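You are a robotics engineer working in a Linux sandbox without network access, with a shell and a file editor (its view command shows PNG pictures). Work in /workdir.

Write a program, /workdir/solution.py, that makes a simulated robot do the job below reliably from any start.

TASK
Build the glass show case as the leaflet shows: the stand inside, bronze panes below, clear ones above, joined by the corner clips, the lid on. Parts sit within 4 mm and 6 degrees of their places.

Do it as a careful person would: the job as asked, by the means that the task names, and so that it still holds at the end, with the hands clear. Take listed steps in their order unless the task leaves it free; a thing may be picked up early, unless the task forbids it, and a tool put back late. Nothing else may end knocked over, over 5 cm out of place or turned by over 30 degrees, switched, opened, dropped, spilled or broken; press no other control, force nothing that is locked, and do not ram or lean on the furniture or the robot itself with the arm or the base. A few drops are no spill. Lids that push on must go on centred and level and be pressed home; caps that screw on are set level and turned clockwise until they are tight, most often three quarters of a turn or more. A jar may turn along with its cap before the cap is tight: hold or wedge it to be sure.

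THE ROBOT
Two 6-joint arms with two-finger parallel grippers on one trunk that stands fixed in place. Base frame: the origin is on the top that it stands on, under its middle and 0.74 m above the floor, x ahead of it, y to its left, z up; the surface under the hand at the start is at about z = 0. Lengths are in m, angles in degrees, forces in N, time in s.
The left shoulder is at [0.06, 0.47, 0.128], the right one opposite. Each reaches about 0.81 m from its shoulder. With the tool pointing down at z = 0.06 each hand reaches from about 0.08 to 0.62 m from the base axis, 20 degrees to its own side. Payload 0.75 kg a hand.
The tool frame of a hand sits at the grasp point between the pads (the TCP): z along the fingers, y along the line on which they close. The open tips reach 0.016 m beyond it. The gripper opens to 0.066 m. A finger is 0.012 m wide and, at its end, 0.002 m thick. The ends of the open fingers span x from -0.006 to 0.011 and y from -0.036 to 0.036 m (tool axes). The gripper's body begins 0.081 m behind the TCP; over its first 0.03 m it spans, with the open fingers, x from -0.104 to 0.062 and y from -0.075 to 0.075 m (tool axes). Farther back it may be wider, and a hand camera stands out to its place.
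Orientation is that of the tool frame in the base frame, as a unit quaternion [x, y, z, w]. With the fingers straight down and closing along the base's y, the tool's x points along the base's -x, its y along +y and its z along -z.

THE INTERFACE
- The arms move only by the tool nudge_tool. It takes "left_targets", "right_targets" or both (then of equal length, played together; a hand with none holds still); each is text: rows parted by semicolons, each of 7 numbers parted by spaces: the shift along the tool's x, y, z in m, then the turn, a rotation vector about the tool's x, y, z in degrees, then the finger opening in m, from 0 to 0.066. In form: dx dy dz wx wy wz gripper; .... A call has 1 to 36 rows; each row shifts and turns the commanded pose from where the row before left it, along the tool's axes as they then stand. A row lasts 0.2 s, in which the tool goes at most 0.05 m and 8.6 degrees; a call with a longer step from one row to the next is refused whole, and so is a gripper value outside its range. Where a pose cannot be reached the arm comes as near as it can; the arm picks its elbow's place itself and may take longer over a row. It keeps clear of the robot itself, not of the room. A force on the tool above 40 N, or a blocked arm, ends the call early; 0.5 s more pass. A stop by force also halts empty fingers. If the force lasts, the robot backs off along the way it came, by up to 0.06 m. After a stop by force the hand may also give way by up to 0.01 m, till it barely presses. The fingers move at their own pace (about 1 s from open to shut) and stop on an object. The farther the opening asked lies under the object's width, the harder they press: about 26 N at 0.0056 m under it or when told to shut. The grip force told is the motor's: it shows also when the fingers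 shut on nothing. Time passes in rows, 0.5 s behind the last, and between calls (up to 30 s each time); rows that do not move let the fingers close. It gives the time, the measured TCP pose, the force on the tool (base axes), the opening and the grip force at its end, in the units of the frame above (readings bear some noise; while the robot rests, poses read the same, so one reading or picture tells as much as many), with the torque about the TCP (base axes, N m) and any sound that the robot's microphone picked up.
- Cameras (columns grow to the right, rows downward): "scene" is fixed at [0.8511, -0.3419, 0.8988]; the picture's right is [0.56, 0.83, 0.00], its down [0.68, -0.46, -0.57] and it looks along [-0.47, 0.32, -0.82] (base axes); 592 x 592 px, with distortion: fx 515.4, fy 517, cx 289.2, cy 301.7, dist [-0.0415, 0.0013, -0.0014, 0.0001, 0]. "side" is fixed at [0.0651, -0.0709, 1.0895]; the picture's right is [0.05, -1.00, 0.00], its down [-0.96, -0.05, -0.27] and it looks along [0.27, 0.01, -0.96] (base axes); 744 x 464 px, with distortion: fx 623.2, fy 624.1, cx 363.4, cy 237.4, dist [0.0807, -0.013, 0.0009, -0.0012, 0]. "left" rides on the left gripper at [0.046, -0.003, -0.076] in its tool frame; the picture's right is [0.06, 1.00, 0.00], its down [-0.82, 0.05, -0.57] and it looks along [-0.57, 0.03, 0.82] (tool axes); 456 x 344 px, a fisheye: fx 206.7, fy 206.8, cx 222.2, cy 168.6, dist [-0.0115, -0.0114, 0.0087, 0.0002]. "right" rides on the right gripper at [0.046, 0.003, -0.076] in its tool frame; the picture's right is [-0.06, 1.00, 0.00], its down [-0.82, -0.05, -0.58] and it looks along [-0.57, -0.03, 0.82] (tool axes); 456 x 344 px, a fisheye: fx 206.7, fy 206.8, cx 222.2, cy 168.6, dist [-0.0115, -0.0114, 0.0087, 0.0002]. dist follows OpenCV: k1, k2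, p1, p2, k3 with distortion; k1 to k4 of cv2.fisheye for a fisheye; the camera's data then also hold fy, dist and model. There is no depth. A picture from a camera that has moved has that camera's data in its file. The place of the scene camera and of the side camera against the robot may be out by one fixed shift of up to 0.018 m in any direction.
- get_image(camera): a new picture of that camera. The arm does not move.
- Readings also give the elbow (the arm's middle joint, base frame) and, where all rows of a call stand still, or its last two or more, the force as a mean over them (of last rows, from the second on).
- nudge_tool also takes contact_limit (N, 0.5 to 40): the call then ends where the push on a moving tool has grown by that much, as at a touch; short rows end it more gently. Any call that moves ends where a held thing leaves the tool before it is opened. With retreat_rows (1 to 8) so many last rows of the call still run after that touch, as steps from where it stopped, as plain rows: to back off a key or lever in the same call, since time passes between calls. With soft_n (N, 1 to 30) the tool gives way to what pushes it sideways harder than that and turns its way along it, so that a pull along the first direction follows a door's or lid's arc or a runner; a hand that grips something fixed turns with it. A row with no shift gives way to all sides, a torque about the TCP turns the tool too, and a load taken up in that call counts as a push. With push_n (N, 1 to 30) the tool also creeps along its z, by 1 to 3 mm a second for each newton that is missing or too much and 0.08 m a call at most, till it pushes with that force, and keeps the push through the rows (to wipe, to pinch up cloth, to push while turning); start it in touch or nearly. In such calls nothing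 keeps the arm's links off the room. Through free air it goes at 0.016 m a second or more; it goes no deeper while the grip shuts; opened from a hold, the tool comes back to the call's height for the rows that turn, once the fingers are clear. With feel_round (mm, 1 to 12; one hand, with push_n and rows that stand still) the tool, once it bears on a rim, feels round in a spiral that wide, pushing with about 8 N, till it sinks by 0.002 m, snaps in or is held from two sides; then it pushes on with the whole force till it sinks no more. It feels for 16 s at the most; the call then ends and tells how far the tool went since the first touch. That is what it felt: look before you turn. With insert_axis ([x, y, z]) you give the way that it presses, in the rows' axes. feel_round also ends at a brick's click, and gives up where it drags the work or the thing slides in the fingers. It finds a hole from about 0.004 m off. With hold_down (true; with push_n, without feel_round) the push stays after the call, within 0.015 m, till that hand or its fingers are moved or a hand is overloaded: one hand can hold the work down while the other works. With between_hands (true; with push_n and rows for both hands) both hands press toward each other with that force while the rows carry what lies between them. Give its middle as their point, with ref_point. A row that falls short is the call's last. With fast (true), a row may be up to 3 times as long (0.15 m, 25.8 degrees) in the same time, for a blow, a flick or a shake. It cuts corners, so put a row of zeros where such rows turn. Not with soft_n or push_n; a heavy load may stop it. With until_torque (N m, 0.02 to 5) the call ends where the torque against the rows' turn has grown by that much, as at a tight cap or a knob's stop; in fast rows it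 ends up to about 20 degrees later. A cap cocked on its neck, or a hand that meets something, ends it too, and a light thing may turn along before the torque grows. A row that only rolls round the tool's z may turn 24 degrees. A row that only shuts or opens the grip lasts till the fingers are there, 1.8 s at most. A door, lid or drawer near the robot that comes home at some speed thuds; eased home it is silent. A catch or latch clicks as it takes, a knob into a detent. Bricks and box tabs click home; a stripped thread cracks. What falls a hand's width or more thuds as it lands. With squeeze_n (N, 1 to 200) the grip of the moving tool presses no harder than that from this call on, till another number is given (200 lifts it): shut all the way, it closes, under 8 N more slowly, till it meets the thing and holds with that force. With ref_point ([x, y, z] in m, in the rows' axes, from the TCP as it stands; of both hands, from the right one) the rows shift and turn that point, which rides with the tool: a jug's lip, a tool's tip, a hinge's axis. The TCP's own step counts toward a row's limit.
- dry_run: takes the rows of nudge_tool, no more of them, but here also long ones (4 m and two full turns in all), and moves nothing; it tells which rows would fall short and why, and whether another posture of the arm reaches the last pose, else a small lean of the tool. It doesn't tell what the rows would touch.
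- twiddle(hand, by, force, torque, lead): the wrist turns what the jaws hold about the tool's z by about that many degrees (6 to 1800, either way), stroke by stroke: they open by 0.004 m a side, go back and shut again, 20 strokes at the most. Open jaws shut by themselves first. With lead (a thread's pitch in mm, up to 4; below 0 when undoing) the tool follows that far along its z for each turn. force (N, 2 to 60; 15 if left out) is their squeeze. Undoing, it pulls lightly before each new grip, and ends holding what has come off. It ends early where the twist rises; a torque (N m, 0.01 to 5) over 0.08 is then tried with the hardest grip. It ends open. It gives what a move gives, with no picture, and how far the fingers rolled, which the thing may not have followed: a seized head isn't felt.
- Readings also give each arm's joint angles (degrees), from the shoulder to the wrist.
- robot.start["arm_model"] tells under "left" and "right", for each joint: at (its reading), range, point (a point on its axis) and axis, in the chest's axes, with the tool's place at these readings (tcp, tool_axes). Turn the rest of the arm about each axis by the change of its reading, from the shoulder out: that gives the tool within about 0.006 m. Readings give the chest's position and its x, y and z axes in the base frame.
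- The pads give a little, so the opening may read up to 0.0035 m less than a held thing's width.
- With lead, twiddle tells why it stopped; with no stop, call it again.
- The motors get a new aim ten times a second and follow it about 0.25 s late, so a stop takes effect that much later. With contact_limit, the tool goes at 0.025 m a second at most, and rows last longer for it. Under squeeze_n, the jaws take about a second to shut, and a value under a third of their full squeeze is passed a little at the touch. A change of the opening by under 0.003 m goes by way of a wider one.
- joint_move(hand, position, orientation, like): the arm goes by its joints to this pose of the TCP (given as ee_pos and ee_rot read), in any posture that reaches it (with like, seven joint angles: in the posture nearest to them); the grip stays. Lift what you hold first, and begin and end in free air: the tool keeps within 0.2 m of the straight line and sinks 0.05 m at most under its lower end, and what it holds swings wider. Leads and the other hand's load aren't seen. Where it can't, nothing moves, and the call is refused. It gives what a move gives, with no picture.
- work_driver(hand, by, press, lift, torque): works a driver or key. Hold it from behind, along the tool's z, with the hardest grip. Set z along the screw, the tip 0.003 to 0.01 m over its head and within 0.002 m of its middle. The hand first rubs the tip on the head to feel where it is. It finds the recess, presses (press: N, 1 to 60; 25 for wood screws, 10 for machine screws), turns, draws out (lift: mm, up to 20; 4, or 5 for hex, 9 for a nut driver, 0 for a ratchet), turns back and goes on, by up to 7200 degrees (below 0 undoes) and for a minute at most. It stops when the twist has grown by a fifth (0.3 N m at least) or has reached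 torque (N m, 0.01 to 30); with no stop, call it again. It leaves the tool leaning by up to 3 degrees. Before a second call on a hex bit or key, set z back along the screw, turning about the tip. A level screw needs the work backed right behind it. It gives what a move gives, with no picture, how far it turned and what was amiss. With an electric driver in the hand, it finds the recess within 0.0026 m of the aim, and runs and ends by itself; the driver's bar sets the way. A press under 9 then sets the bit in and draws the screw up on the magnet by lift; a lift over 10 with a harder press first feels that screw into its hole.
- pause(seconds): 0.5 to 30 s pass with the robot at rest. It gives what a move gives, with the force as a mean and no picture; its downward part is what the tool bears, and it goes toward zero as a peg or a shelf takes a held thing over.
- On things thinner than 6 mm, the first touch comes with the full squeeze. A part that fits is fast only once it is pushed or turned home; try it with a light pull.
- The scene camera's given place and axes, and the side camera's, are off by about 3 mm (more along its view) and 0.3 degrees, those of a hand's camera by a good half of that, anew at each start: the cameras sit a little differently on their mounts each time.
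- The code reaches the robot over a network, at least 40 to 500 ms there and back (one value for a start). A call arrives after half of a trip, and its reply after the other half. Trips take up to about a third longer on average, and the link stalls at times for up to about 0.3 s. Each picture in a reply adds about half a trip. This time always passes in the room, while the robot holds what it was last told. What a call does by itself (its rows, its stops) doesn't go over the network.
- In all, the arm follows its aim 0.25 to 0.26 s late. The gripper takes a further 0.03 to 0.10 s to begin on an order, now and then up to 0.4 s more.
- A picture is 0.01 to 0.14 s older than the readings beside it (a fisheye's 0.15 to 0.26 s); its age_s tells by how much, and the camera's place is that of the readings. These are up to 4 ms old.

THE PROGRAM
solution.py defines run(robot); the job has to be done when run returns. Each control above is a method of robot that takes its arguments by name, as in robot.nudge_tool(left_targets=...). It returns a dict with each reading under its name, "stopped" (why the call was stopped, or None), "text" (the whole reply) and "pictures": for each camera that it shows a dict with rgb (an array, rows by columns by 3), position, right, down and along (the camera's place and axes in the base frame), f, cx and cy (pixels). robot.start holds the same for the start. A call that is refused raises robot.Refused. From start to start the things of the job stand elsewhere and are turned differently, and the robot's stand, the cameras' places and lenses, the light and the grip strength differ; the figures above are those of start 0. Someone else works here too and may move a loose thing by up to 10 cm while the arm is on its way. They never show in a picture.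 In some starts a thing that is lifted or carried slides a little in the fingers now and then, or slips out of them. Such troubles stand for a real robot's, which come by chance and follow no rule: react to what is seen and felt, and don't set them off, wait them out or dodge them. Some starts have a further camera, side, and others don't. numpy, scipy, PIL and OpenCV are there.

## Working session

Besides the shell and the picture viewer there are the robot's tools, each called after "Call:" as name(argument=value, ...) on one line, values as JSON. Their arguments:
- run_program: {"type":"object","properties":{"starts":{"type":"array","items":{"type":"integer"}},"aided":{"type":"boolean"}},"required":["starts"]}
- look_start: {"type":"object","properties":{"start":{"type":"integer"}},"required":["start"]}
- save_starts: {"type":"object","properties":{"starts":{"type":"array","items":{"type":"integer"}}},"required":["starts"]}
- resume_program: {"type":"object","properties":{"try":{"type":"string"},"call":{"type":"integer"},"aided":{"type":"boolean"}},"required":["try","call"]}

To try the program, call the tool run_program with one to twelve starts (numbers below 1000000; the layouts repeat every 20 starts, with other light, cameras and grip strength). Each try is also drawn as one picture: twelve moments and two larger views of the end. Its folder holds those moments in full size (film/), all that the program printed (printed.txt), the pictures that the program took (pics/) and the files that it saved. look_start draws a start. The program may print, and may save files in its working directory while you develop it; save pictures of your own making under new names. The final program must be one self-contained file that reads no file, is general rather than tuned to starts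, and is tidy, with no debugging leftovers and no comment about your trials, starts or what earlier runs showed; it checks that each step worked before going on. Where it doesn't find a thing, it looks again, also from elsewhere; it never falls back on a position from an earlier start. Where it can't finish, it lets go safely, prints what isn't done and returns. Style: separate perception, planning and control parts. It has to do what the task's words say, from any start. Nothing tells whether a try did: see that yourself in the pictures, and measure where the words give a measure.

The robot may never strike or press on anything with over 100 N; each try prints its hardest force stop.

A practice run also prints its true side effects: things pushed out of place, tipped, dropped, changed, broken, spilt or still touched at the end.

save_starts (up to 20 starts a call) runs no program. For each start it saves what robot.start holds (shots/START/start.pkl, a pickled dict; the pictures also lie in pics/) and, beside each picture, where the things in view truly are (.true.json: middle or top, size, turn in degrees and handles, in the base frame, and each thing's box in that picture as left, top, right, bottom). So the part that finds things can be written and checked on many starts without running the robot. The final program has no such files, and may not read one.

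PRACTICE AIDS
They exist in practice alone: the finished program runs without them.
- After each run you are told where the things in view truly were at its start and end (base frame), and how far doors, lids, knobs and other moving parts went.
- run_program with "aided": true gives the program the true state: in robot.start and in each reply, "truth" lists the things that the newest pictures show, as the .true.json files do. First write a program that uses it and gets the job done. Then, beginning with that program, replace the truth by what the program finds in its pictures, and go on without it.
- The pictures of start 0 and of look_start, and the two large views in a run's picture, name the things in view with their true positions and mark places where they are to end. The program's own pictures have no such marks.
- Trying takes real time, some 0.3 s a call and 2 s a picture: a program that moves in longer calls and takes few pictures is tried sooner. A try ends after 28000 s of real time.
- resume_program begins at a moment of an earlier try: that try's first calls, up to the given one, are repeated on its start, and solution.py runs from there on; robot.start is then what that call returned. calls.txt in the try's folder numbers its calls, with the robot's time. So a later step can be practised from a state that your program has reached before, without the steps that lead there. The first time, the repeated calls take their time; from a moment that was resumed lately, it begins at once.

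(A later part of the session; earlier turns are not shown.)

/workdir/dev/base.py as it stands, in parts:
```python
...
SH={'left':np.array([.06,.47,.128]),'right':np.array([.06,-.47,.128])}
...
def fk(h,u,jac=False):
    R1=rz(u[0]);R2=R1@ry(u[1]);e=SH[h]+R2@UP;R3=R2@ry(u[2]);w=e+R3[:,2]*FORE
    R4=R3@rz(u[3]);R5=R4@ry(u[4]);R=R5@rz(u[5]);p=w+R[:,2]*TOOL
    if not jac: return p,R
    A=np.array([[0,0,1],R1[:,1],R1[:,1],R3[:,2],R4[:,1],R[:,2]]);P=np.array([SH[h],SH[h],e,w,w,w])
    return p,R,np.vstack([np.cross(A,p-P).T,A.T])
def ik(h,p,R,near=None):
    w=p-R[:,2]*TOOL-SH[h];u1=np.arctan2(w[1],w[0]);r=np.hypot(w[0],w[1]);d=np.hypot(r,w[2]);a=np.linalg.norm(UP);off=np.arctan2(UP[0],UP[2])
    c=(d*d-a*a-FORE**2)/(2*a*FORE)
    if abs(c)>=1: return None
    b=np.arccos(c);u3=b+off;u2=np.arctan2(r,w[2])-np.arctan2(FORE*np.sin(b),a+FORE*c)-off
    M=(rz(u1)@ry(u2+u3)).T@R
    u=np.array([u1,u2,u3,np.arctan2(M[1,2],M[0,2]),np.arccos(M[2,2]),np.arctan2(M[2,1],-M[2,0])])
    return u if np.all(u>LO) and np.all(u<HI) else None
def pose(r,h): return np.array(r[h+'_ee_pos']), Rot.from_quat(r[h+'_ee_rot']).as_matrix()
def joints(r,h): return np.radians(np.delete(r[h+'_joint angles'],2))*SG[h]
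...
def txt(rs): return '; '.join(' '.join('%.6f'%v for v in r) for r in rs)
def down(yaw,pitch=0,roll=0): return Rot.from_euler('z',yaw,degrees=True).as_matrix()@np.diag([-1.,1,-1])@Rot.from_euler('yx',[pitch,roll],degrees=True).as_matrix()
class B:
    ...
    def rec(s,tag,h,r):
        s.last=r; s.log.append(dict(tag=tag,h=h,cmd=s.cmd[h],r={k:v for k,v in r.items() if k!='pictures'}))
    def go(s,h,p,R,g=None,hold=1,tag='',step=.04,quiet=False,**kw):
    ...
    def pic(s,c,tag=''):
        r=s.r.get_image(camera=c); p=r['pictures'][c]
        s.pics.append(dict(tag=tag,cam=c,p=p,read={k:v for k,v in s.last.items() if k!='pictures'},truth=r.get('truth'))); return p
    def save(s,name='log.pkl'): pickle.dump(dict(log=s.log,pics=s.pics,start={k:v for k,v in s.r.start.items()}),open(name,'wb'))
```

View /workdir/v/a.png

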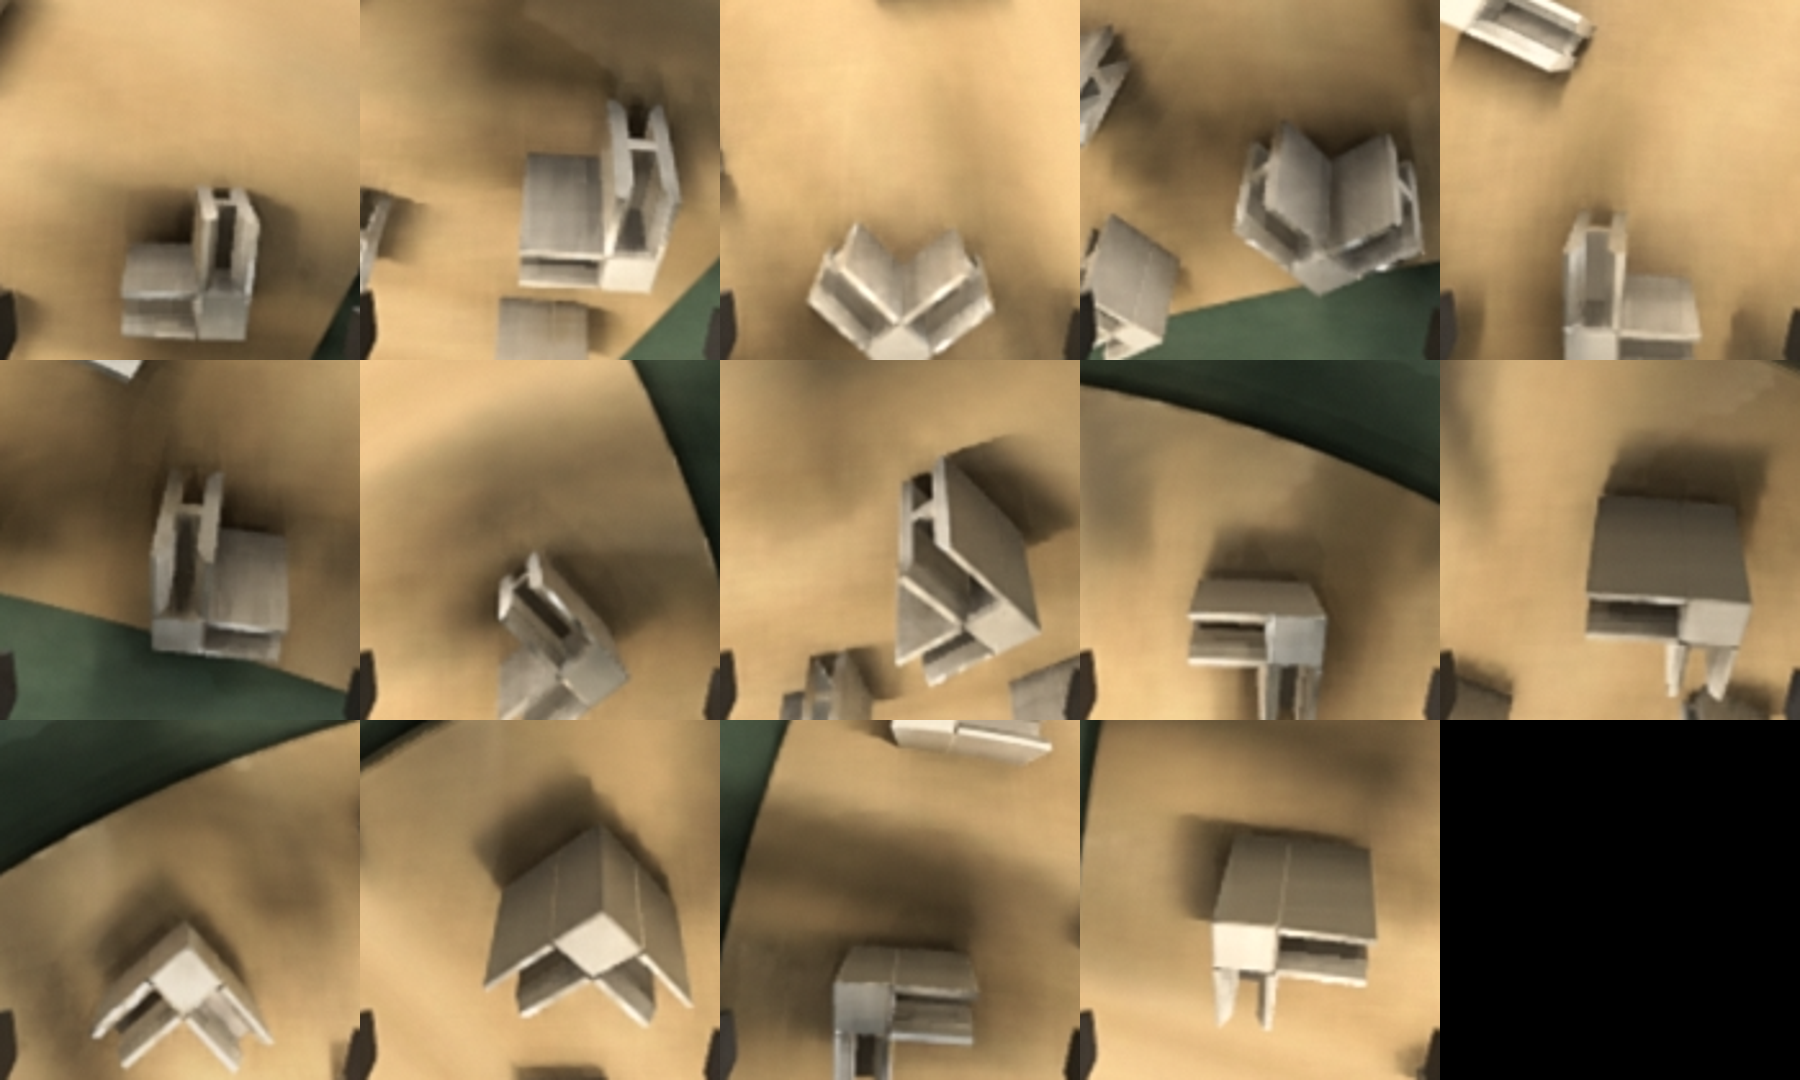

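```bash
cd /workdir; python3 -c "
exec(open('dev/base.py').read())
np.set_printoptions(precision=2,suppress=True,linewidth=170)
d=pickle.load(open('runs/004_start0/log.pkl','rb'))
for i,l in enumerate(d['log']):
    if 33<=i<66:
        h=l['h'];r=l['r'];uc=ik(h,*l['cmd']);u=joints(r,h);J=fk(h,u,True)[2]
        if i==33: u0=uc
        print(i,np.degrees(uc-u0)[[0,3]],np.degrees(u-u0),np.degrees(ik(h,*pose(r,h))-u),(pose(r,h)[0]-l['cmd'][0])*1e3)
"
```

```text
33 [0. 0.] [ 0.31  0.57 -0.68 -0.4   0.11  0.81] [-0.02  0.03  0.02 -0.08  0.04 -0.  ] [ 2.3 -1.8  0.4]
34 [-0.  0.] [ 0.31  0.57 -0.58 -0.4   0.11  0.81] [-0.01 -0.02  0.   -0.08  0.01  0.01] [ 2.1 -1.6  0.2]
35 [0.4 0.8] [ 0.91  0.27 -0.18  0.2   0.81  1.31] [-0.04 -0.01 -0.05  0.05  0.02 -0.01] [ 2.97 -1.47 -0.1 ]
36 [0.8 1.6] [ 0.91 -0.03  0.12  1.1   1.51  1.71] [-0.02 -0.07  0.06  0.11 -0.09 -0.02] [ 2.81 -3.02 -0.37]
37 [1.2 2.4] [ 1.61 -0.53  0.62  1.7   2.41  2.81] [-0.1  -0.03  0.04  0.14 -0.08 -0.1 ] [ 2.43 -2.15 -0.5 ]
38 [1.6 3.2] [ 1.71 -0.93  1.02  2.6   3.01  3.31] [ 0.05 -0.04  0.03  0.07 -0.01  0.05] [ 2.52 -2.94 -0.39]
39 [2. 4.] [ 2.21 -1.53  1.62  3.5   3.81  4.31] [ 0.03  0.02 -0.    0.06 -0.07  0.04] [ 2.29 -2.   -0.55]
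40 [1.8 3.6] [ 2.31 -1.53  1.62  3.1   3.81  4.41] [ 0.02 -0.06  0.03 -0.05 -0.08 -0.04] [ 0.59  0.33 -0.31]
41 [1.6 3.2] [ 1.91 -1.63  1.62  3.    3.51  3.51] [-0.08  0.14 -0.07  0.13  0.07 -0.11] [-0.38  1.26 -0.19]
42 [1.4 2.8] [ 1.91 -1.63  1.62  2.6   3.11  3.51] [-0.04  0.06 -0.03  0.01  0.04 -0.15] [-1.04  2.6  -0.09]
43 [1.2 2.4] [ 1.71 -1.63  1.52  2.1   2.71  2.91] [ 0.07 -0.04  0.09 -0.06 -0.1   0.07] [-1.67  3.05  0.2 ]
44 [1. 2.] [ 1.61 -1.63  1.32  1.6   2.51  2.81] [-0.02 -0.01  0.01  0.01 -0.06 -0.11] [-2.29  3.41  1.47]
45 [0.8 1.6] [ 1.41 -1.63  1.22  1.2   2.01  2.31] [ 0.01 -0.01  0.04 -0.05 -0.04 -0.08] [-2.69  3.68  1.83]
46 [0.6 1.2] [ 1.21 -1.63  1.12  0.7   1.61  2.21] [ 0.04  0.    0.04  0.1  -0.06 -0.12] [-2.97  4.25  2.27]
47 [0.4 0.8] [ 1.11 -1.53  1.02  0.3   1.11  1.61] [-0.01 -0.05  0.   -0.02  0.05 -0.08] [-3.43  4.43  2.7 ]
48 [0.2 0.4] [ 0.81 -1.33  0.82 -0.1   0.71  1.21] [ 0.02  0.02  0.02 -0.03 -0.05 -0.02] [-3.28  3.91  2.31]
49 [-0.  0.] [ 0.51 -1.13  0.72 -0.6   0.21  0.81] [-0.04 -0.03  0.02  0.06 -0.02 -0.05] [-3.9  3.4  2.1]
50 [-0.2 -0.4] [ 0.41 -0.83  0.42 -0.9  -0.19  0.41] [-0.04 -0.09 -0.01  0.02 -0.05 -0.18] [-2.91  3.59  2.58]
51 [-0.4 -0.8] [ 0.01 -0.53  0.22 -1.2  -0.79 -0.29] [-0.04 -0.03 -0.09  0.09  0.01 -0.06] [-2.29  2.69  2.24]
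52 [-0.6 -1.2] [-0.09 -0.43  0.12 -1.6  -0.79 -0.69] [ 0.01  0.02 -0.08  0.01  0.02 -0.13] [-3.56  4.2   1.89]
53 [-0.8 -1.6] [-0.29 -0.23 -0.18 -2.   -1.09 -0.89] [-0.01 -0.02 -0.05  0.01  0.    0.03] [-3.61  4.21  2.52]
54 [-1. -2.] [-0.49 -0.13 -0.28 -2.3  -1.69 -1.39] [-0.01  0.04 -0.05 -0.01  0.01  0.03] [-3.24  4.32  2.24]
55 [-0.8 -1.6] [-0.39 -0.03 -0.38 -2.   -1.69 -1.29] [-0.15 -0.08  0.04  0.18 -0.04 -0.17] [-1.71  2.01  2.42]
56 [-0.5 -1. ] [-0.29 -0.03 -0.38 -1.6  -0.99 -0.79] [ 0.01 -0.07 -0.01  0.03 -0.08 -0.11] [-1.28 -0.1   2.62]
57 [-0.2 -0.4] [ 0.21 -0.03 -0.38 -1.   -0.39  0.01] [ 0.02 -0.02 -0.04  0.03  0.04 -0.01] [ 0.49 -0.01  2.48]
58 [0.1 0.2] [ 0.41 -0.03 -0.08 -0.3  -0.29  0.61] [ 0.04 -0.08  0.06 -0.04 -0.09 -0.01] [ 2.01 -1.5   0.7 ]
59 [0.4 0.8] [ 0.71 -0.13  0.22  0.3   0.51  1.31] [ 0.04  0.07 -0.01  0.01  0.1  -0.02] [ 1.57 -0.97 -0.8 ]
60 [0.7 1.4] [ 1.11 -0.23  0.42  0.7   1.21  1.51] [-0.07 -0.09  0.04  0.06 -0.02 -0.09] [ 1.47 -1.64 -0.75]
61 [1. 2.] [ 1.11 -0.43  0.72  1.6   1.91  1.91] [ 0.03 -0.   -0.11 -0.01  0.08 -0.12] [ 1.51 -1.89 -0.83]
62 [-0.  0.] [ 0.31 -0.53  0.52 -0.3   0.31  0.31] [ 0.04  0.    0.04  0.04  0.03 -0.05] [-2.9  3.1 -0.2]
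63 [2. 4.] [ 2.11 -1.53  1.72  3.4   3.71  4.11] [-0.07  0.02  0.03  0.14 -0.09 -0.08] [ 1.69 -2.8  -1.25]
64 [-2. -4.] [-1.49  0.77 -0.88 -4.3  -4.09 -3.69] [ 0.05  0.06  0.03  0.06 -0.03  0.01] [-3.13  5.22  0.29]
65 [-0.  0.] [ 0.51  0.47 -0.28 -0.5  -0.19  0.41] [-0.02  0.1  -0.07  0.02  0.06  0.02] [ 2.6 -0.8 -1.1]
```

```bash
cd /workdir; cat > dev/t.py <<'EOF'
exec(open('dev/base.py').read())
np.set_printoptions(precision=2,suppress=True,linewidth=170)
d=pickle.load(open('runs/004_start0/log.pkl','rb'))
E=[]
for i,l in enumerate(d['log'][:99]):
    h=l['h'];r=l['r'];uc=ik(h,*l['cmd']);u=joints(r,h)
    E.append(np.degrees(u-uc))
E=np.array(E)
for seg in (range(10,22),range(44,55),range(77,88)):
    X=E[list(seg)];X=X-X.mean(0);print(X.std(0));print(np.corrcoef(X.T))
EOF
python3 dev/t.py
cat > dev/e3.py <<'EOF'
def run(robot):
    b=B(robot); h='left'
    np.set_printoptions(precision=2,suppress=True,linewidth=170)
    def sync(p,R):
        r=robot.joint_move(hand=h,position=list(p),orientation=list(Rot.from_matrix(R).as_quat())); b.cmd[h]=(np.array(p),R); b.rec('sync',h,r)
        print('sync',r['clock'],np.degrees(joints(r,h)-ik(h,*b.cmd[h])),[l for l in r['text'].split('\n') if not l.startswith(('left_','right_','chest'))])
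    sync([.3,.3,.2],down(0)); u0=ik(h,*b.cmd[h])
    def step(du,hold=0):
        r=b.go(h,*fk(h,u0+np.radians(du)),hold=hold,quiet=True)
        print(np.array(du,float),np.degrees(joints(r,h)-u0),(pose(r,h)[0]-b.cmd[h][0])*1e3,r[h+'_force'])
    for a in np.arange(0,1.25,.1): step([a,0,0,0,0,0])
    for k in range(3): step([1.2,0,0,0,0,0])
    for a in np.arange(0,1.25,.1): step([1.2,0,0,0,a,0])
    for a in np.arange(0,1.65,.1): step([1.2,a,0,0,1.2,0])
    sync([.3,.3,.2],down(0))
    sync([.3,.3,.2],down(0))
    sync([.3,.3,.25],down(0))
    sync([.3,.3,.2],down(0))
    b.save()
EOF
cat dev/base.py dev/e3.py > solution.py
```

```text
[0.08 0.31 0.11 0.14 0.24 0.2 ]
[[ 1.    0.69 -0.29 -0.62 -0.07  0.43]
 [ 0.69  1.   -0.63 -0.76  0.17  0.25]
 [-0.29 -0.63  1.    0.43 -0.23 -0.3 ]
 [-0.62 -0.76  0.43  1.    0.1  -0.29]
 [-0.07  0.17 -0.23  0.1   1.    0.35]
 [ 0.43  0.25 -0.3  -0.29  0.35  1.  ]]
[0.08 0.15 0.12 0.08 0.14 0.14]
[[ 1.    0.03 -0.42 -0.34  0.41  0.68]
 [ 0.03  1.   -0.87  0.34  0.33 -0.04]
 [-0.42 -0.87  1.   -0.13 -0.45 -0.38]
 [-0.34  0.34 -0.13  1.    0.24 -0.63]
 [ 0.41  0.33 -0.45  0.24  1.    0.29]
 [ 0.68 -0.04 -0.38 -0.63  0.29  1.  ]]
[0.11 0.17 0.13 0.16 0.14 0.15]
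[[ 1.    0.34  0.68 -0.57 -0.31  0.19]
 [ 0.34  1.   -0.22 -0.04 -0.2  -0.03]
 [ 0.68 -0.22  1.   -0.71 -0.36  0.4 ]
 [-0.57 -0.04 -0.71  1.   -0.06 -0.3 ]
 [-0.31 -0.2  -0.36 -0.06  1.   -0.3 ]
 [ 0.19 -0.03  0.4  -0.3  -0.3   1.  ]]
```

Call:
run_program(starts=[0])

```text
start 0: the program ran to its end; ended at 48 s after 51 calls; force stops 0; side effects: none; picture: runs/005_start0/film.png
truly, at the start (base frame, m): display stand middle [0.546, 0.351, 0.019], turned 83.0 degrees; case lid middle [0.364, -0.406, 0.037], turned -104.0 degrees; bronze pane middle [0.31, 0.175, 0.07], turned -90.0 degrees; clear pane middle [0.31, -0.175, 0.07], turned -90.0 degrees; corner clip middle [0.347, 0.368, 0.031], turned 16.0 degrees; bronze pane middle [0.352, 0.175, 0.07], turned -90.0 degrees; clear pane middle [0.352, -0.175, 0.07], turned -90.0 degrees; corner clip middle [0.307, 0.288, 0.031], turned 73.0 degrees; bronze pane middle [0.394, 0.175, 0.07], turned -90.0 degrees; clear pane middle [0.394, -0.175, 0.07], turned -90.0 degrees; corner clip middle [0.425, 0.382, 0.031], turned 103.0 degrees; bronze pane middle [0.436, 0.175, 0.07], turned -90.0 degrees; clear pane middle [0.436, -0.175, 0.07], turned -90.0 degrees; corner clip middle [0.389, 0.308, 0.031], turned -12.0 degrees; case plinth middle [0.305, 0.0, 0.029], turned -90.0 degrees; show case job board middle [0.335, 0.0, 0.016], turned -90.0 degrees
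truly, at the end (base frame, m): display stand middle [0.546, 0.351, 0.019], turned 83.0 degrees; case lid middle [0.364, -0.406, 0.037], turned -104.0 degrees; bronze pane middle [0.31, 0.175, 0.07], turned -90.0 degrees; clear pane middle [0.31, -0.175, 0.07], turned -90.0 degrees; corner clip middle [0.347, 0.368, 0.031], turned 16.0 degrees; bronze pane middle [0.352, 0.175, 0.07], turned -90.0 degrees; clear pane middle [0.352, -0.175, 0.07], turned -90.0 degrees; corner clip middle [0.307, 0.288, 0.031], turned 73.0 degrees; bronze pane middle [0.394, 0.175, 0.07], turned -90.0 degrees; clear pane middle [0.394, -0.175, 0.07], turned -90.0 degrees; corner clip middle [0.425, 0.382, 0.031], turned 103.0 degrees; bronze pane middle [0.436, 0.175, 0.07], turned -90.0 degrees; clear pane middle [0.436, -0.175, 0.07], turned -90.0 degrees; corner clip middle [0.389, 0.308, 0.031], turned -12.0 degrees; case plinth middle [0.305, 0.0, 0.029], turned -90.0 degrees; show case job board middle [0.335, 0.0, 0.016], turned -90.0 degrees
2.0, -0.1, -1.0]
[1.2 0.  0.  0.  0.8 0. ] [ 1.11  1.17  0.32 -0.1   0.51  0.21] [ 0.8  -1.23 -7.42] [1.3, -0.7, -0.9]
[1.2 0.  0.  0.  0.9 0. ] [ 1.11  1.17  0.32 -0.1   0.51  0.21] [ 0.99 -1.32 -7.32] [1.7, -1.6, 0.4]
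[1.2 0.  0.  0.  1.  0. ] [ 1.11  1.07  0.32 -0.1   0.51  0.21] [ 1.18 -1.42 -7.33] [3.2, -1.9, 0.3]
[1.2 0.  0.  0.  1.1 0. ] [ 1.11  1.07  0.32 -0.1   0.71  0.21] [ 0.67 -1.31 -7.34] [2.1, -0.8, -0.2]
[1.2 0.  0.  0.  1.2 0. ] [ 1.11  1.07  0.42 -0.1   0.71  0.21] [ 0.86 -1.41 -7.34] [3.0, -2.4, -0.6]
[1.2 0.  0.  0.  1.2 0. ] [ 1.11  1.07  0.42 -0.1   0.71  0.21] [ 0.66 -1.41 -7.34] [2.0, -1.7, 0.5]
[1.2 0.1 0.  0.  1.2 0. ] [ 1.11  1.07  0.42 -0.1   0.91  0.21] [ 0.25 -0.64 -6.84] [1.1, 0.1, 0.2]
[1.2 0.2 0.  0.  1.2 0. ] [ 1.11  1.07  0.42 -0.1   0.91  0.21] [ 0.05 -0.57 -6.23] [0.6, -0.8, 0.5]
[1.2 0.3 0.  0.  1.2 0. ] [ 1.11  1.07  0.42 -0.1   0.91  0.21] [-0.05 -0.5  -5.72] [0.2, 0.0, -0.6]
[1.2 0.4 0.  0.  1.2 0. ] [ 1.11  1.07  0.42 -0.1   0.91  0.21] [-0.25 -0.43 -5.22] [0.4, -0.1, 0.3]
[1.2 0.5 0.  0.  1.2 0. ] [ 1.11  1.07  0.42 -0.1   1.11  0.21] [-1.15  0.04 -4.71] [-1.2, 1.8, -1.4]
[1.2 0.6 0.  0.  1.2 0. ] [ 1.11  1.07  0.42 -0.1   1.21  0.21] [-1.25  0.1  -4.1 ] [-0.2, 0.4, 0.2]
[1.2 0.7 0.  0.  1.2 0. ] [ 1.11  1.07  0.42 -0.1   1.21  0.21] [-1.35  0.17 -3.6 ] [-0.6, 1.0, 0.5]
[1.2 0.8 0.  0.  1.2 0. ] [ 1.11  1.07  0.42 -0.1   1.11  0.21] [-1.35  0.14 -3.09] [-1.1, 1.2, 0.0]
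[1.2 0.9 0.  0.  1.2 0. ] [ 1.11  1.07  0.42 -0.1   1.11  0.21] [-1.45  0.2  -2.58] [-1.8, 0.5, 0.3]
[1.2 1.  0.  0.  1.2 0. ] [ 1.11  1.07  0.42 -0.1   1.11  0.21] [-1.55  0.17 -2.07] [-1.8, 1.8, 0.0]
[1.2 1.1 0.  0.  1.2 0. ] [ 1.11  1.07  0.42 -0.1   1.11  0.21] [-1.54  0.24 -1.56] [-1.0, 1.4, 0.5]
[1.2 1.2 0.  0.  1.2 0. ] [ 1.11  1.37  0.32 -0.1   1.11  0.21] [-1.14 -0.2  -2.86] [-1.9, 2.4, 0.0]
[1.2 1.3 0.  0.  1.2 0. ] [ 1.11  1.47  0.32 -0.1   1.11  0.21] [-1.13 -0.14 -2.25] [-2.2, 1.8, -0.8]
[1.2 1.4 0.  0.  1.2 0. ] [ 1.11  1.47  0.32 -0.1   1.11  0.21] [-1.23 -0.07 -1.74] [-0.8, 0.9, -0.3]
[1.2 1.5 0.  0.  1.2 0. ] [ 1.11  1.57  0.32 -0.1   1.11  0.21] [-1.22 -0.11 -1.73] [-1.2, 0.0, 0.1]
[1.2 1.6 0.  0.  1.2 0. ] [ 1.11  1.57  0.32 -0.1   1.11  0.21] [-1.22 -0.15 -1.32] [-0.3, 0.9, 0.4]
sync 44.6 [ 0.31  1.57  0.32 -0.1   0.21  0.21] ['clock: 44.6']
sync 45.5 [ 0.31  1.47  0.32 -0.1   0.11  0.21] ['clock: 45.5']
sync 46.6 [ 0.11  1.55  1.11 -0.1  -0.46  0.21] ['clock: 46.6']
sync 47.7 [ 0.11  1.17 -0.28 -0.1   0.41  0.21] ['clock: 47.7']
```

```bash
cd /workdir; head -32 runs/005_start0/printed.txt
```

```text
sync 2.2 [-0.09  1.57 -0.08 -0.1   0.11 -0.19] ['clock: 2.2']
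[0. 0. 0. 0. 0. 0.] [-0.09  1.47  0.02 -0.1   0.01 -0.19] [ 1.1 -1.4 -7.7] [3.7, -2.9, 1.5]
[0.1 0.  0.  0.  0.  0. ] [ 0.01  1.47  0.02 -0.1   0.01 -0.09] [ 1.   -1.22 -7.8 ] [2.4, -2.5, 1.3]
[0.2 0.  0.  0.  0.  0. ] [ 0.11  1.47  0.12 -0.1   0.01 -0.09] [ 0.71 -1.44 -7.8 ] [2.3, -1.9, 0.9]
[0.3 0.  0.  0.  0.  0. ] [ 0.11  1.47  0.12 -0.1   0.01 -0.09] [ 0.31 -1.76 -7.8 ] [2.1, -2.2, 0.9]
[0.4 0.  0.  0.  0.  0. ] [ 0.11  1.47  0.12 -0.1   0.01 -0.09] [ 0.02 -2.18 -7.8 ] [2.0, -1.8, 0.2]
[0.5 0.  0.  0.  0.  0. ] [ 0.41  1.37  0.12 -0.1   0.01  0.11] [ 0.73 -1.2  -7.9 ] [0.4, -1.4, -0.8]
[0.6 0.  0.  0.  0.  0. ] [ 0.51  1.37  0.12 -0.1   0.01  0.11] [ 0.63 -1.32 -7.8 ] [2.0, -1.7, 0.3]
[0.7 0.  0.  0.  0.  0. ] [ 0.51  1.37  0.12 -0.1   0.01  0.11] [ 0.44 -1.54 -7.8 ] [1.9, -1.1, -0.7]
[0.8 0.  0.  0.  0.  0. ] [ 0.51  1.37  0.12 -0.1   0.01  0.11] [ 0.15 -1.97 -7.7 ] [0.1, -0.7, -1.0]
[0.9 0.  0.  0.  0.  0. ] [ 0.71  1.37  0.12 -0.1   0.01  0.11] [ 0.46 -1.49 -7.3 ] [1.0, -1.5, 0.0]
[1. 0. 0. 0. 0. 0.] [ 0.91  1.37  0.12 -0.1   0.01  0.31] [ 0.67 -1.01 -7.3 ] [1.8, -1.0, -0.7]
[1.1 0.  0.  0.  0.  0. ] [ 1.01  1.37  0.12 -0.1   0.01  0.21] [ 0.48 -1.34 -7.3 ] [1.7, -1.6, 0.9]
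[1.2 0.  0.  0.  0.  0. ] [ 1.01  1.27  0.12 -0.1   0.01  0.21] [ 0.19 -1.56 -7.3 ] [2.7, -3.3, 1.2]
[1.2 0.  0.  0.  0.  0. ] [ 1.01  1.27  0.22 -0.1   0.01  0.21] [ 0.09 -1.46 -7.4 ] [3.6, -2.5, 1.4]
[1.2 0.  0.  0.  0.  0. ] [ 1.01  1.27  0.22 -0.1   0.01  0.21] [ 0.09 -1.36 -7.4 ] [3.3, -2.0, 0.7]
[1.2 0.  0.  0.  0.  0. ] [ 1.01  1.27  0.22 -0.1   0.01  0.21] [ 0.09 -1.36 -7.5 ] [3.3, -2.6, 0.8]
[1.2 0.  0.  0.  0.  0. ] [ 1.01  1.27  0.22 -0.1   0.01  0.21] [-0.01 -1.26 -7.5 ] [2.3, -2.4, 0.9]
[1.2 0.  0.  0.  0.1 0. ] [ 1.01  1.27  0.32 -0.1   0.01  0.21] [ 0.28 -1.46 -7.5 ] [2.5, -1.8, -0.6]
[1.2 0.  0.  0.  0.2 0. ] [ 1.01  1.17  0.32 -0.1  -0.09  0.21] [ 0.47 -1.55 -7.6 ] [2.6, -1.7, 0.4]
[1.2 0.  0.  0.  0.3 0. ] [ 1.11  1.17  0.32 -0.1  -0.09  0.21] [ 0.76 -1.65 -7.6 ] [2.4, -1.4, -0.6]
[1.2 0.  0.  0.  0.4 0. ] [ 1.11  1.17  0.32 -0.1   0.31  0.21] [ 0.05 -0.95 -7.5 ] [0.8, -0.9, -1.1]
[1.2 0.  0.  0.  0.5 0. ] [ 1.11  1.17  0.32 -0.1   0.31  0.21] [ 0.44 -0.94 -7.41] [0.7, -0.9, 0.6]
[1.2 0.  0.  0.  0.6 0. ] [ 1.11  1.17  0.32 -0.1   0.31  0.21] [ 0.72 -1.04 -7.31] [2.2, -2.5, 0.0]
[1.2 0.  0.  0.  0.7 0. ] [ 1.11  1.17  0.32 -0.1   0.41  0.21] [ 0.61 -1.03 -7.41] [2.0, -0.1, -1.0]
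[1.2 0.  0.  0.  0.8 0. ] [ 1.11  1.17  0.32 -0.1   0.51  0.21] [ 0.8  -1.23 -7.42] [1.3, -0.7, -0.9]
[1.2 0.  0.  0.  0.9 0. ] [ 1.11  1.17  0.32 -0.1   0.51  0.21] [ 0.99 -1.32 -7.32] [1.7, -1.6, 0.4]
[1.2 0.  0.  0.  1.  0. ] [ 1.11  1.07  0.32 -0.1   0.51  0.21] [ 1.18 -1.42 -7.33] [3.2, -1.9, 0.3]
[1.2 0.  0.  0.  1.1 0. ] [ 1.11  1.07  0.32 -0.1   0.71  0.21] [ 0.67 -1.31 -7.34] [2.1, -0.8, -0.2]
[1.2 0.  0.  0.  1.2 0. ] [ 1.11  1.07  0.42 -0.1   0.71  0.21] [ 0.86 -1.41 -7.34] [3.0, -2.4, -0.6]
[1.2 0.  0.  0.  1.2 0. ] [ 1.11  1.07  0.42 -0.1   0.71  0.21] [ 0.66 -1.41 -7.34] [2.0, -1.7, 0.5]
[1.2 0.1 0.  0.  1.2 0. ] [ 1.11  1.07  0.42 -0.1   0.91  0.21] [ 0.25 -0.64 -6.84] [1.1, 0.1, 0.2]
```

```bash
cd /workdir
mkdir -p src; cat > dev/vis0.py <<'EOF'
import numpy as np, cv2, pickle
from scipy.spatial.transform import Rotation as Rot
def T(R=None,p=None):
    M=np.eye(4)
    if R is not None: M[:3,:3]=R
    if p is not None: M[:3,3]=p
    return M
def expm(d): return T(Rot.from_rotvec(d[3:]).as_matrix(),d[:3])
def logm(M): return np.r_[M[:3,3],Rot.from_matrix(M[:3,:3]).as_rotvec()]
def app(M,P): return P@M[:3,:3].T+M[:3,3]
class Cam:
    def __init__(s,p):
        s.rgb=p['rgb'];s.f=np.array([p['f'],p.get('fy',p['f'])]);s.c=np.array([p['cx'],p['cy']]);s.k=np.array(p['dist']);s.fish=p['model']=='fisheye'
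        U,_,V=np.linalg.svd(np.array([p['right'],p['down'],p['along']]).T); s.T=T(U@V,p['position']); s.read=s.T.copy()
    def proj(s,P,M=None):
        M=s.T if M is None else M
        Q=(P-M[:3,3])@M[:3,:3];k=s.k
        if s.fish:
            r=np.hypot(Q[...,0],Q[...,1])+1e-12;t=np.arctan2(r,Q[...,2]);t2=np.minimum(t*t,2.2)
            d=t*(1+t2*(k[0]+t2*(k[1]+t2*(k[2]+t2*k[3]))));xy=Q[...,:2]*(d/r)[...,None]
        else:
            x,y=Q[...,0]/Q[...,2],Q[...,1]/Q[...,2];r2=x*x+y*y;g=1+r2*(k[0]+r2*(k[1]+r2*k[4]))
            xy=np.stack([x*g+2*k[2]*x*y+k[3]*(r2+2*x*x),y*g+k[2]*(r2+2*y*y)+2*k[3]*x*y],-1)
        return xy*s.f+s.c
def seg_points(segs,step):
    P=[];D=[];I=[]
    for i,(a,b) in enumerate(segs):
        a=np.array(a,float);b=np.array(b,float);L=np.linalg.norm(b-a);n=max(1,int(L/step))
        t=(np.arange(n)+.5)/n;P.append(a+t[:,None]*(b-a));D.append(np.tile((b-a)/L,(n,1)));I+= [i]*n
    return np.vstack(P),np.vstack(D),np.array(I)
def rect(x0,x1,y0,y1,z): 
    c=[(x0,y0,z),(x1,y0,z),(x1,y1,z),(x0,y1,z)];return [(c[i],c[(i+1)%4]) for i in range(4)]
def draw(cam,segs,M=None,scale=3,col=(255,0,255),img=None,crop=None,gamma=.7):
    if img is None: img=cv2.resize((255*(cam.rgb/255)**gamma).astype(np.uint8),None,fx=scale,fy=scale,interpolation=cv2.INTER_CUBIC)
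    P,_,_=seg_points(segs,.002)
    if M is not None: P=app(M,P)
    for u in (cam.proj(P)+.5)*scale-.5:
        if 0<=u[0]<img.shape[1]-1 and 0<=u[1]<img.shape[0]-1: img[int(round(u[1])),int(round(u[0]))]=col
    return img
def save(name,imgs,cols=2):
    h=max(i.shape[0] for i in imgs);w=max(i.shape[1] for i in imgs);rows=(len(imgs)+cols-1)//cols
    W=np.zeros((rows*h,cols*w,3),np.uint8)
    for k,i in enumerate(imgs): W[k//cols*h:k//cols*h+i.shape[0],k%cols*w:k%cols*w+i.shape[1]]=i
    cv2.imwrite(name,W[...,::-1])
EOF
cat > dev/t.py <<'EOF'
exec(open('dev/vis0.py').read())
d=pickle.load(open('runs/003_start0/log.pkl','rb'))
segs=rect(-.082,.082,-.082,.082,.043)+rect(-.135,.195,-.42,.42,.015)
for i in range(4):
    for y in(-.175,.175): segs+=rect(.005+.042*i-.0025,.005+.042*i+.0025,y-.0545,y+.0545,.124)
B=T(None,[.305,0,0])
save('v/a.png',[draw(Cam(d['pics'][i]['p']),segs,B,scale=2,col=(0,0,255)) for i in (0,4,5,22)])
EOF
python3 dev/t.py
```

```text
(no output)
```

View /workdir/v/a.png

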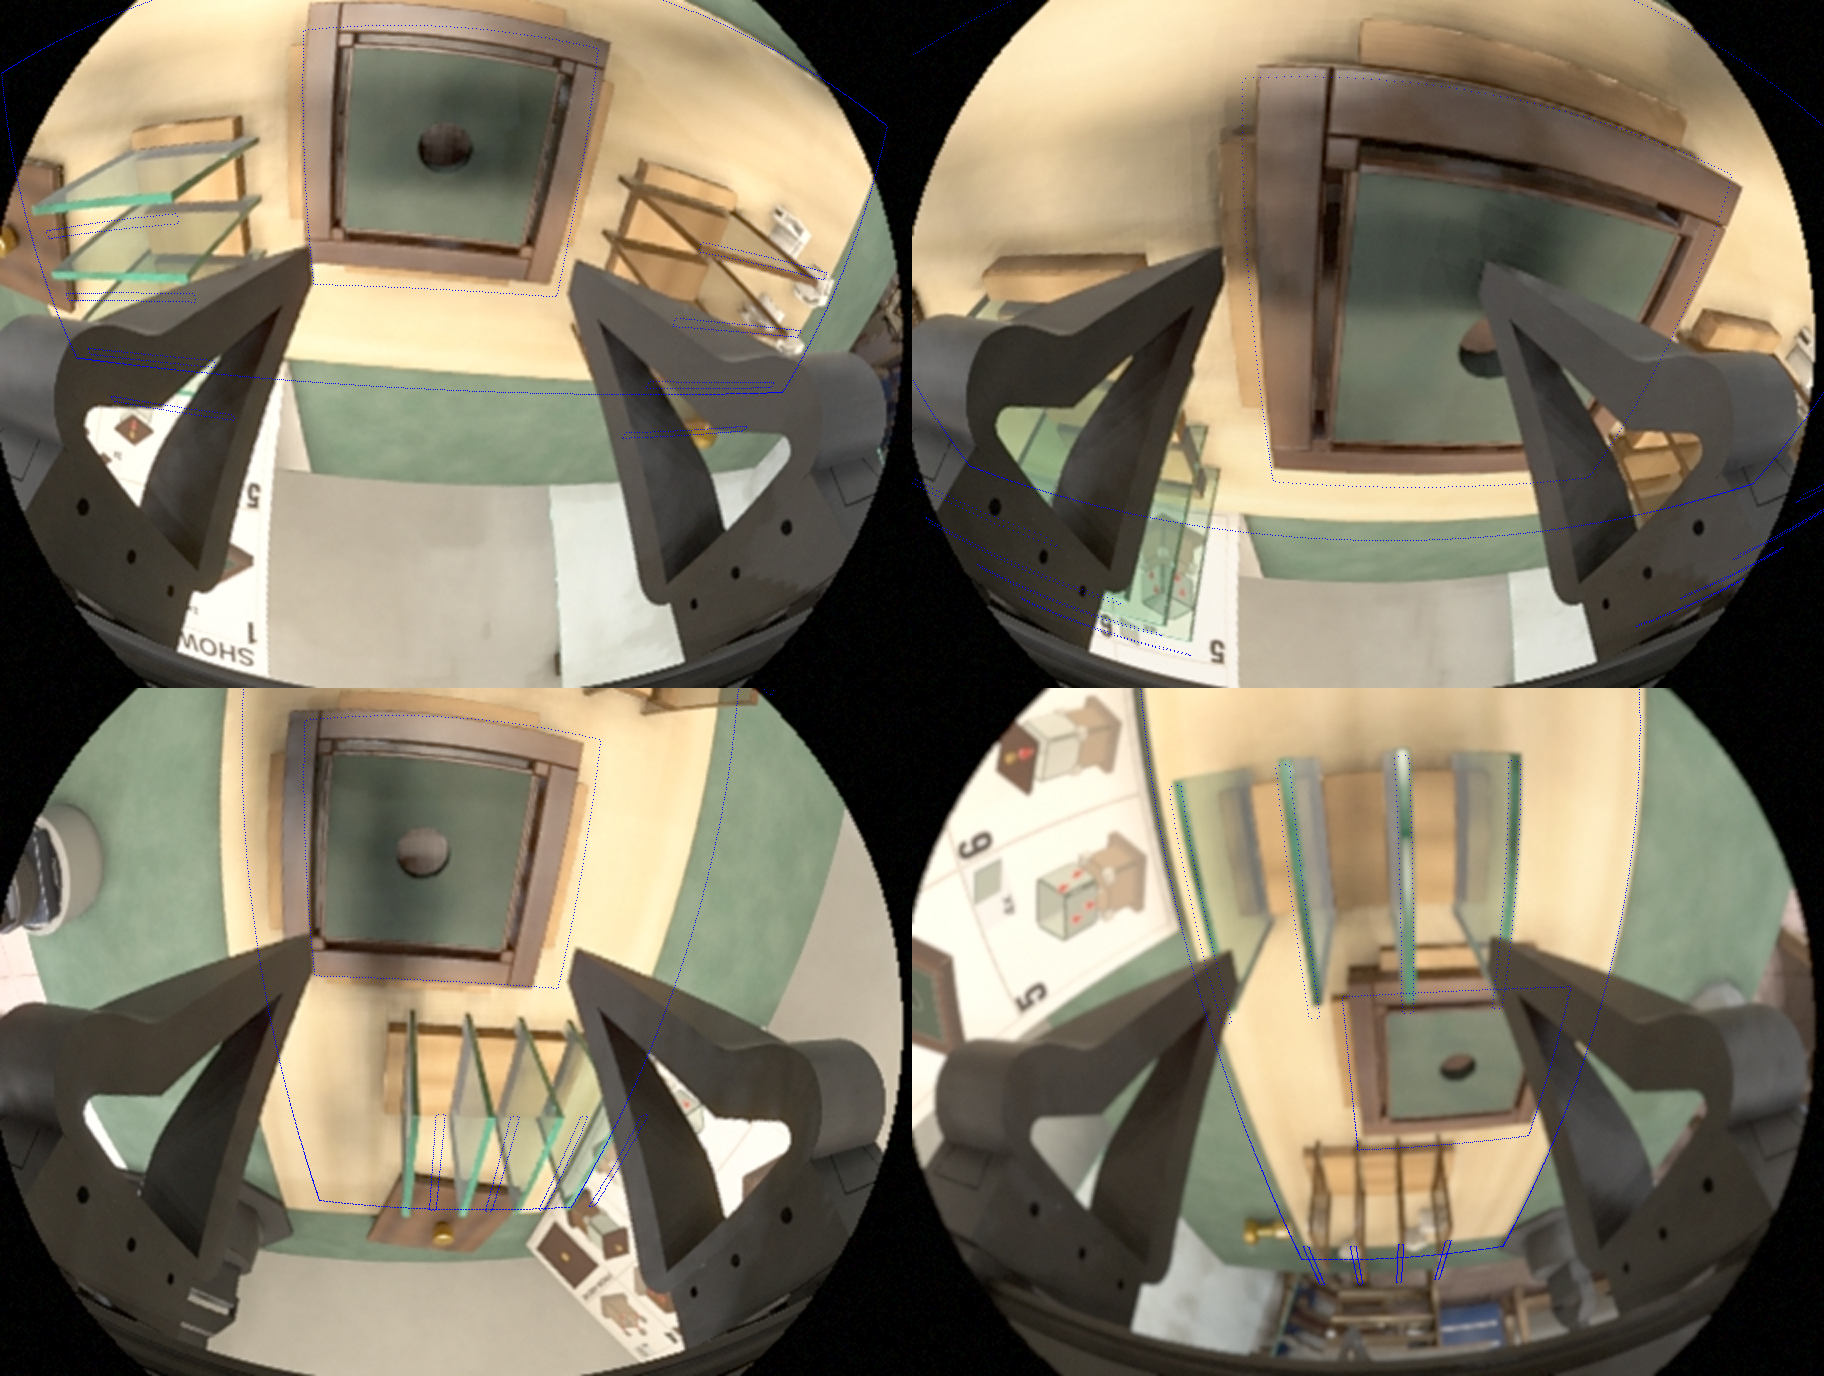

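```bash
cd /workdir; cat >> dev/base.py <<'EOF'
def jrows(h,cmd,u1,g):
    u0=ik(h,*cmd)
    for n in range(1,200):
        P=[fk(h,u0+(u1-u0)*t) for t in np.linspace(0,1,n+1)]
        out=[list(a[1].T@(b[0]-a[0]))+list(np.degrees(Rot.from_matrix(a[1].T@b[1]).as_rotvec()))+[g] for a,b in zip(P,P[1:])]
        o=np.array(out)
        if np.linalg.norm(o[:,:3],axis=1).max()<.04 and np.linalg.norm(o[:,3:6],axis=1).max()<8: return out,min(p[0][2] for p in P)
def jgo(s,h,p,R,hold=2,tag=''):
    p=np.array(p,float);u=ik(h,p,R)
    rs,_=jrows(h,s.cmd[h],u,s.g[h]); rs+=[[0]*6+[s.g[h]]]*hold; bad=False
    while rs and not bad:
        r=s.r.nudge_tool(**{h+'_targets':txt(rs[:36])}); rs=rs[36:]
        bad=r['stopped'] or 'out of reach' in r['text']
    s.cmd[h]=(p,R)
    if bad:
        print('!!',r['stopped'],[l for l in r['text'].split('\n') if not l.startswith(('left_','right_','chest'))]); sync(s,h,*pose(r,h))
    else: s.rec(tag,h,r)
    return r
def sync(s,h,p,R):
    r=s.r.joint_move(hand=h,position=list(p),orientation=list(Rot.from_matrix(R).as_quat())); s.cmd[h]=(np.array(p),R); s.rec('sync',h,r)
B.jgo=jgo;B.sync=sync
EOF
cat > dev/e4.py <<'EOF'
def run(robot):
    b=B(robot); c=np.array([t['centre'] for t in robot.start['truth'] if t['name']=='case plinth'][0])
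    rng=np.random.default_rng(int(robot.start['left_ee_pos'][1]*1e4)%1000)
    park={'left':([.3,.42,.25],down(-20)),'right':([.3,-.42,.25],down(20))}
    for h in SH: b.sync(h,*pose(robot.start,h))
    for h in SH: b.jgo(h,*park[h])
    b.pic('scene')
    for h,sg in(('left',1),('right',-1)):
        n=0
        while n<22:
            p=c+np.array([rng.uniform(-.12,.13),sg*rng.uniform(-.06,.3),rng.uniform(.14,.27)])
            R=down(rng.uniform(-180,180),rng.uniform(-45,40)); u=ik(h,p,R)
            if u is None or u[2]<np.radians(35) or abs(u[3])>1.5 or u[4]<.3 or u[4]>2.1 or abs(u[5])>2.8: continue
            cam=p+R@[.046,0,-.076];al=R@[-.57,0,.82];v=c-cam;v/=np.linalg.norm(v)
            if v@al<.8 or (v@(R@[-.82,0,-.57])>0 and abs(v@R[:,1])>.25): continue
            if jrows(h,b.cmd[h],u,0)[1]<.168: continue
            b.jgo(h,p,R); b.pic(h,'cal'); n+=1
            if n%6==0: b.pic('left' if h=='right' else 'right','other')
        b.jgo(h,*park[h])
        if h=='left' and abs(c[1])<.01:
            b.jgo(h,[.3,.33,.17],down(-90,25))
            for g in (.066,.045,.025,.011,.005,0,.066):
                b.go(h,*b.cmd[h],g=g,hold=6,quiet=True); b.pic(h,'finger')
            b.jgo(h,*park[h])
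    b.save()
EOF
cat dev/base.py dev/e4.py > solution.py
```

```text
(no output)
```

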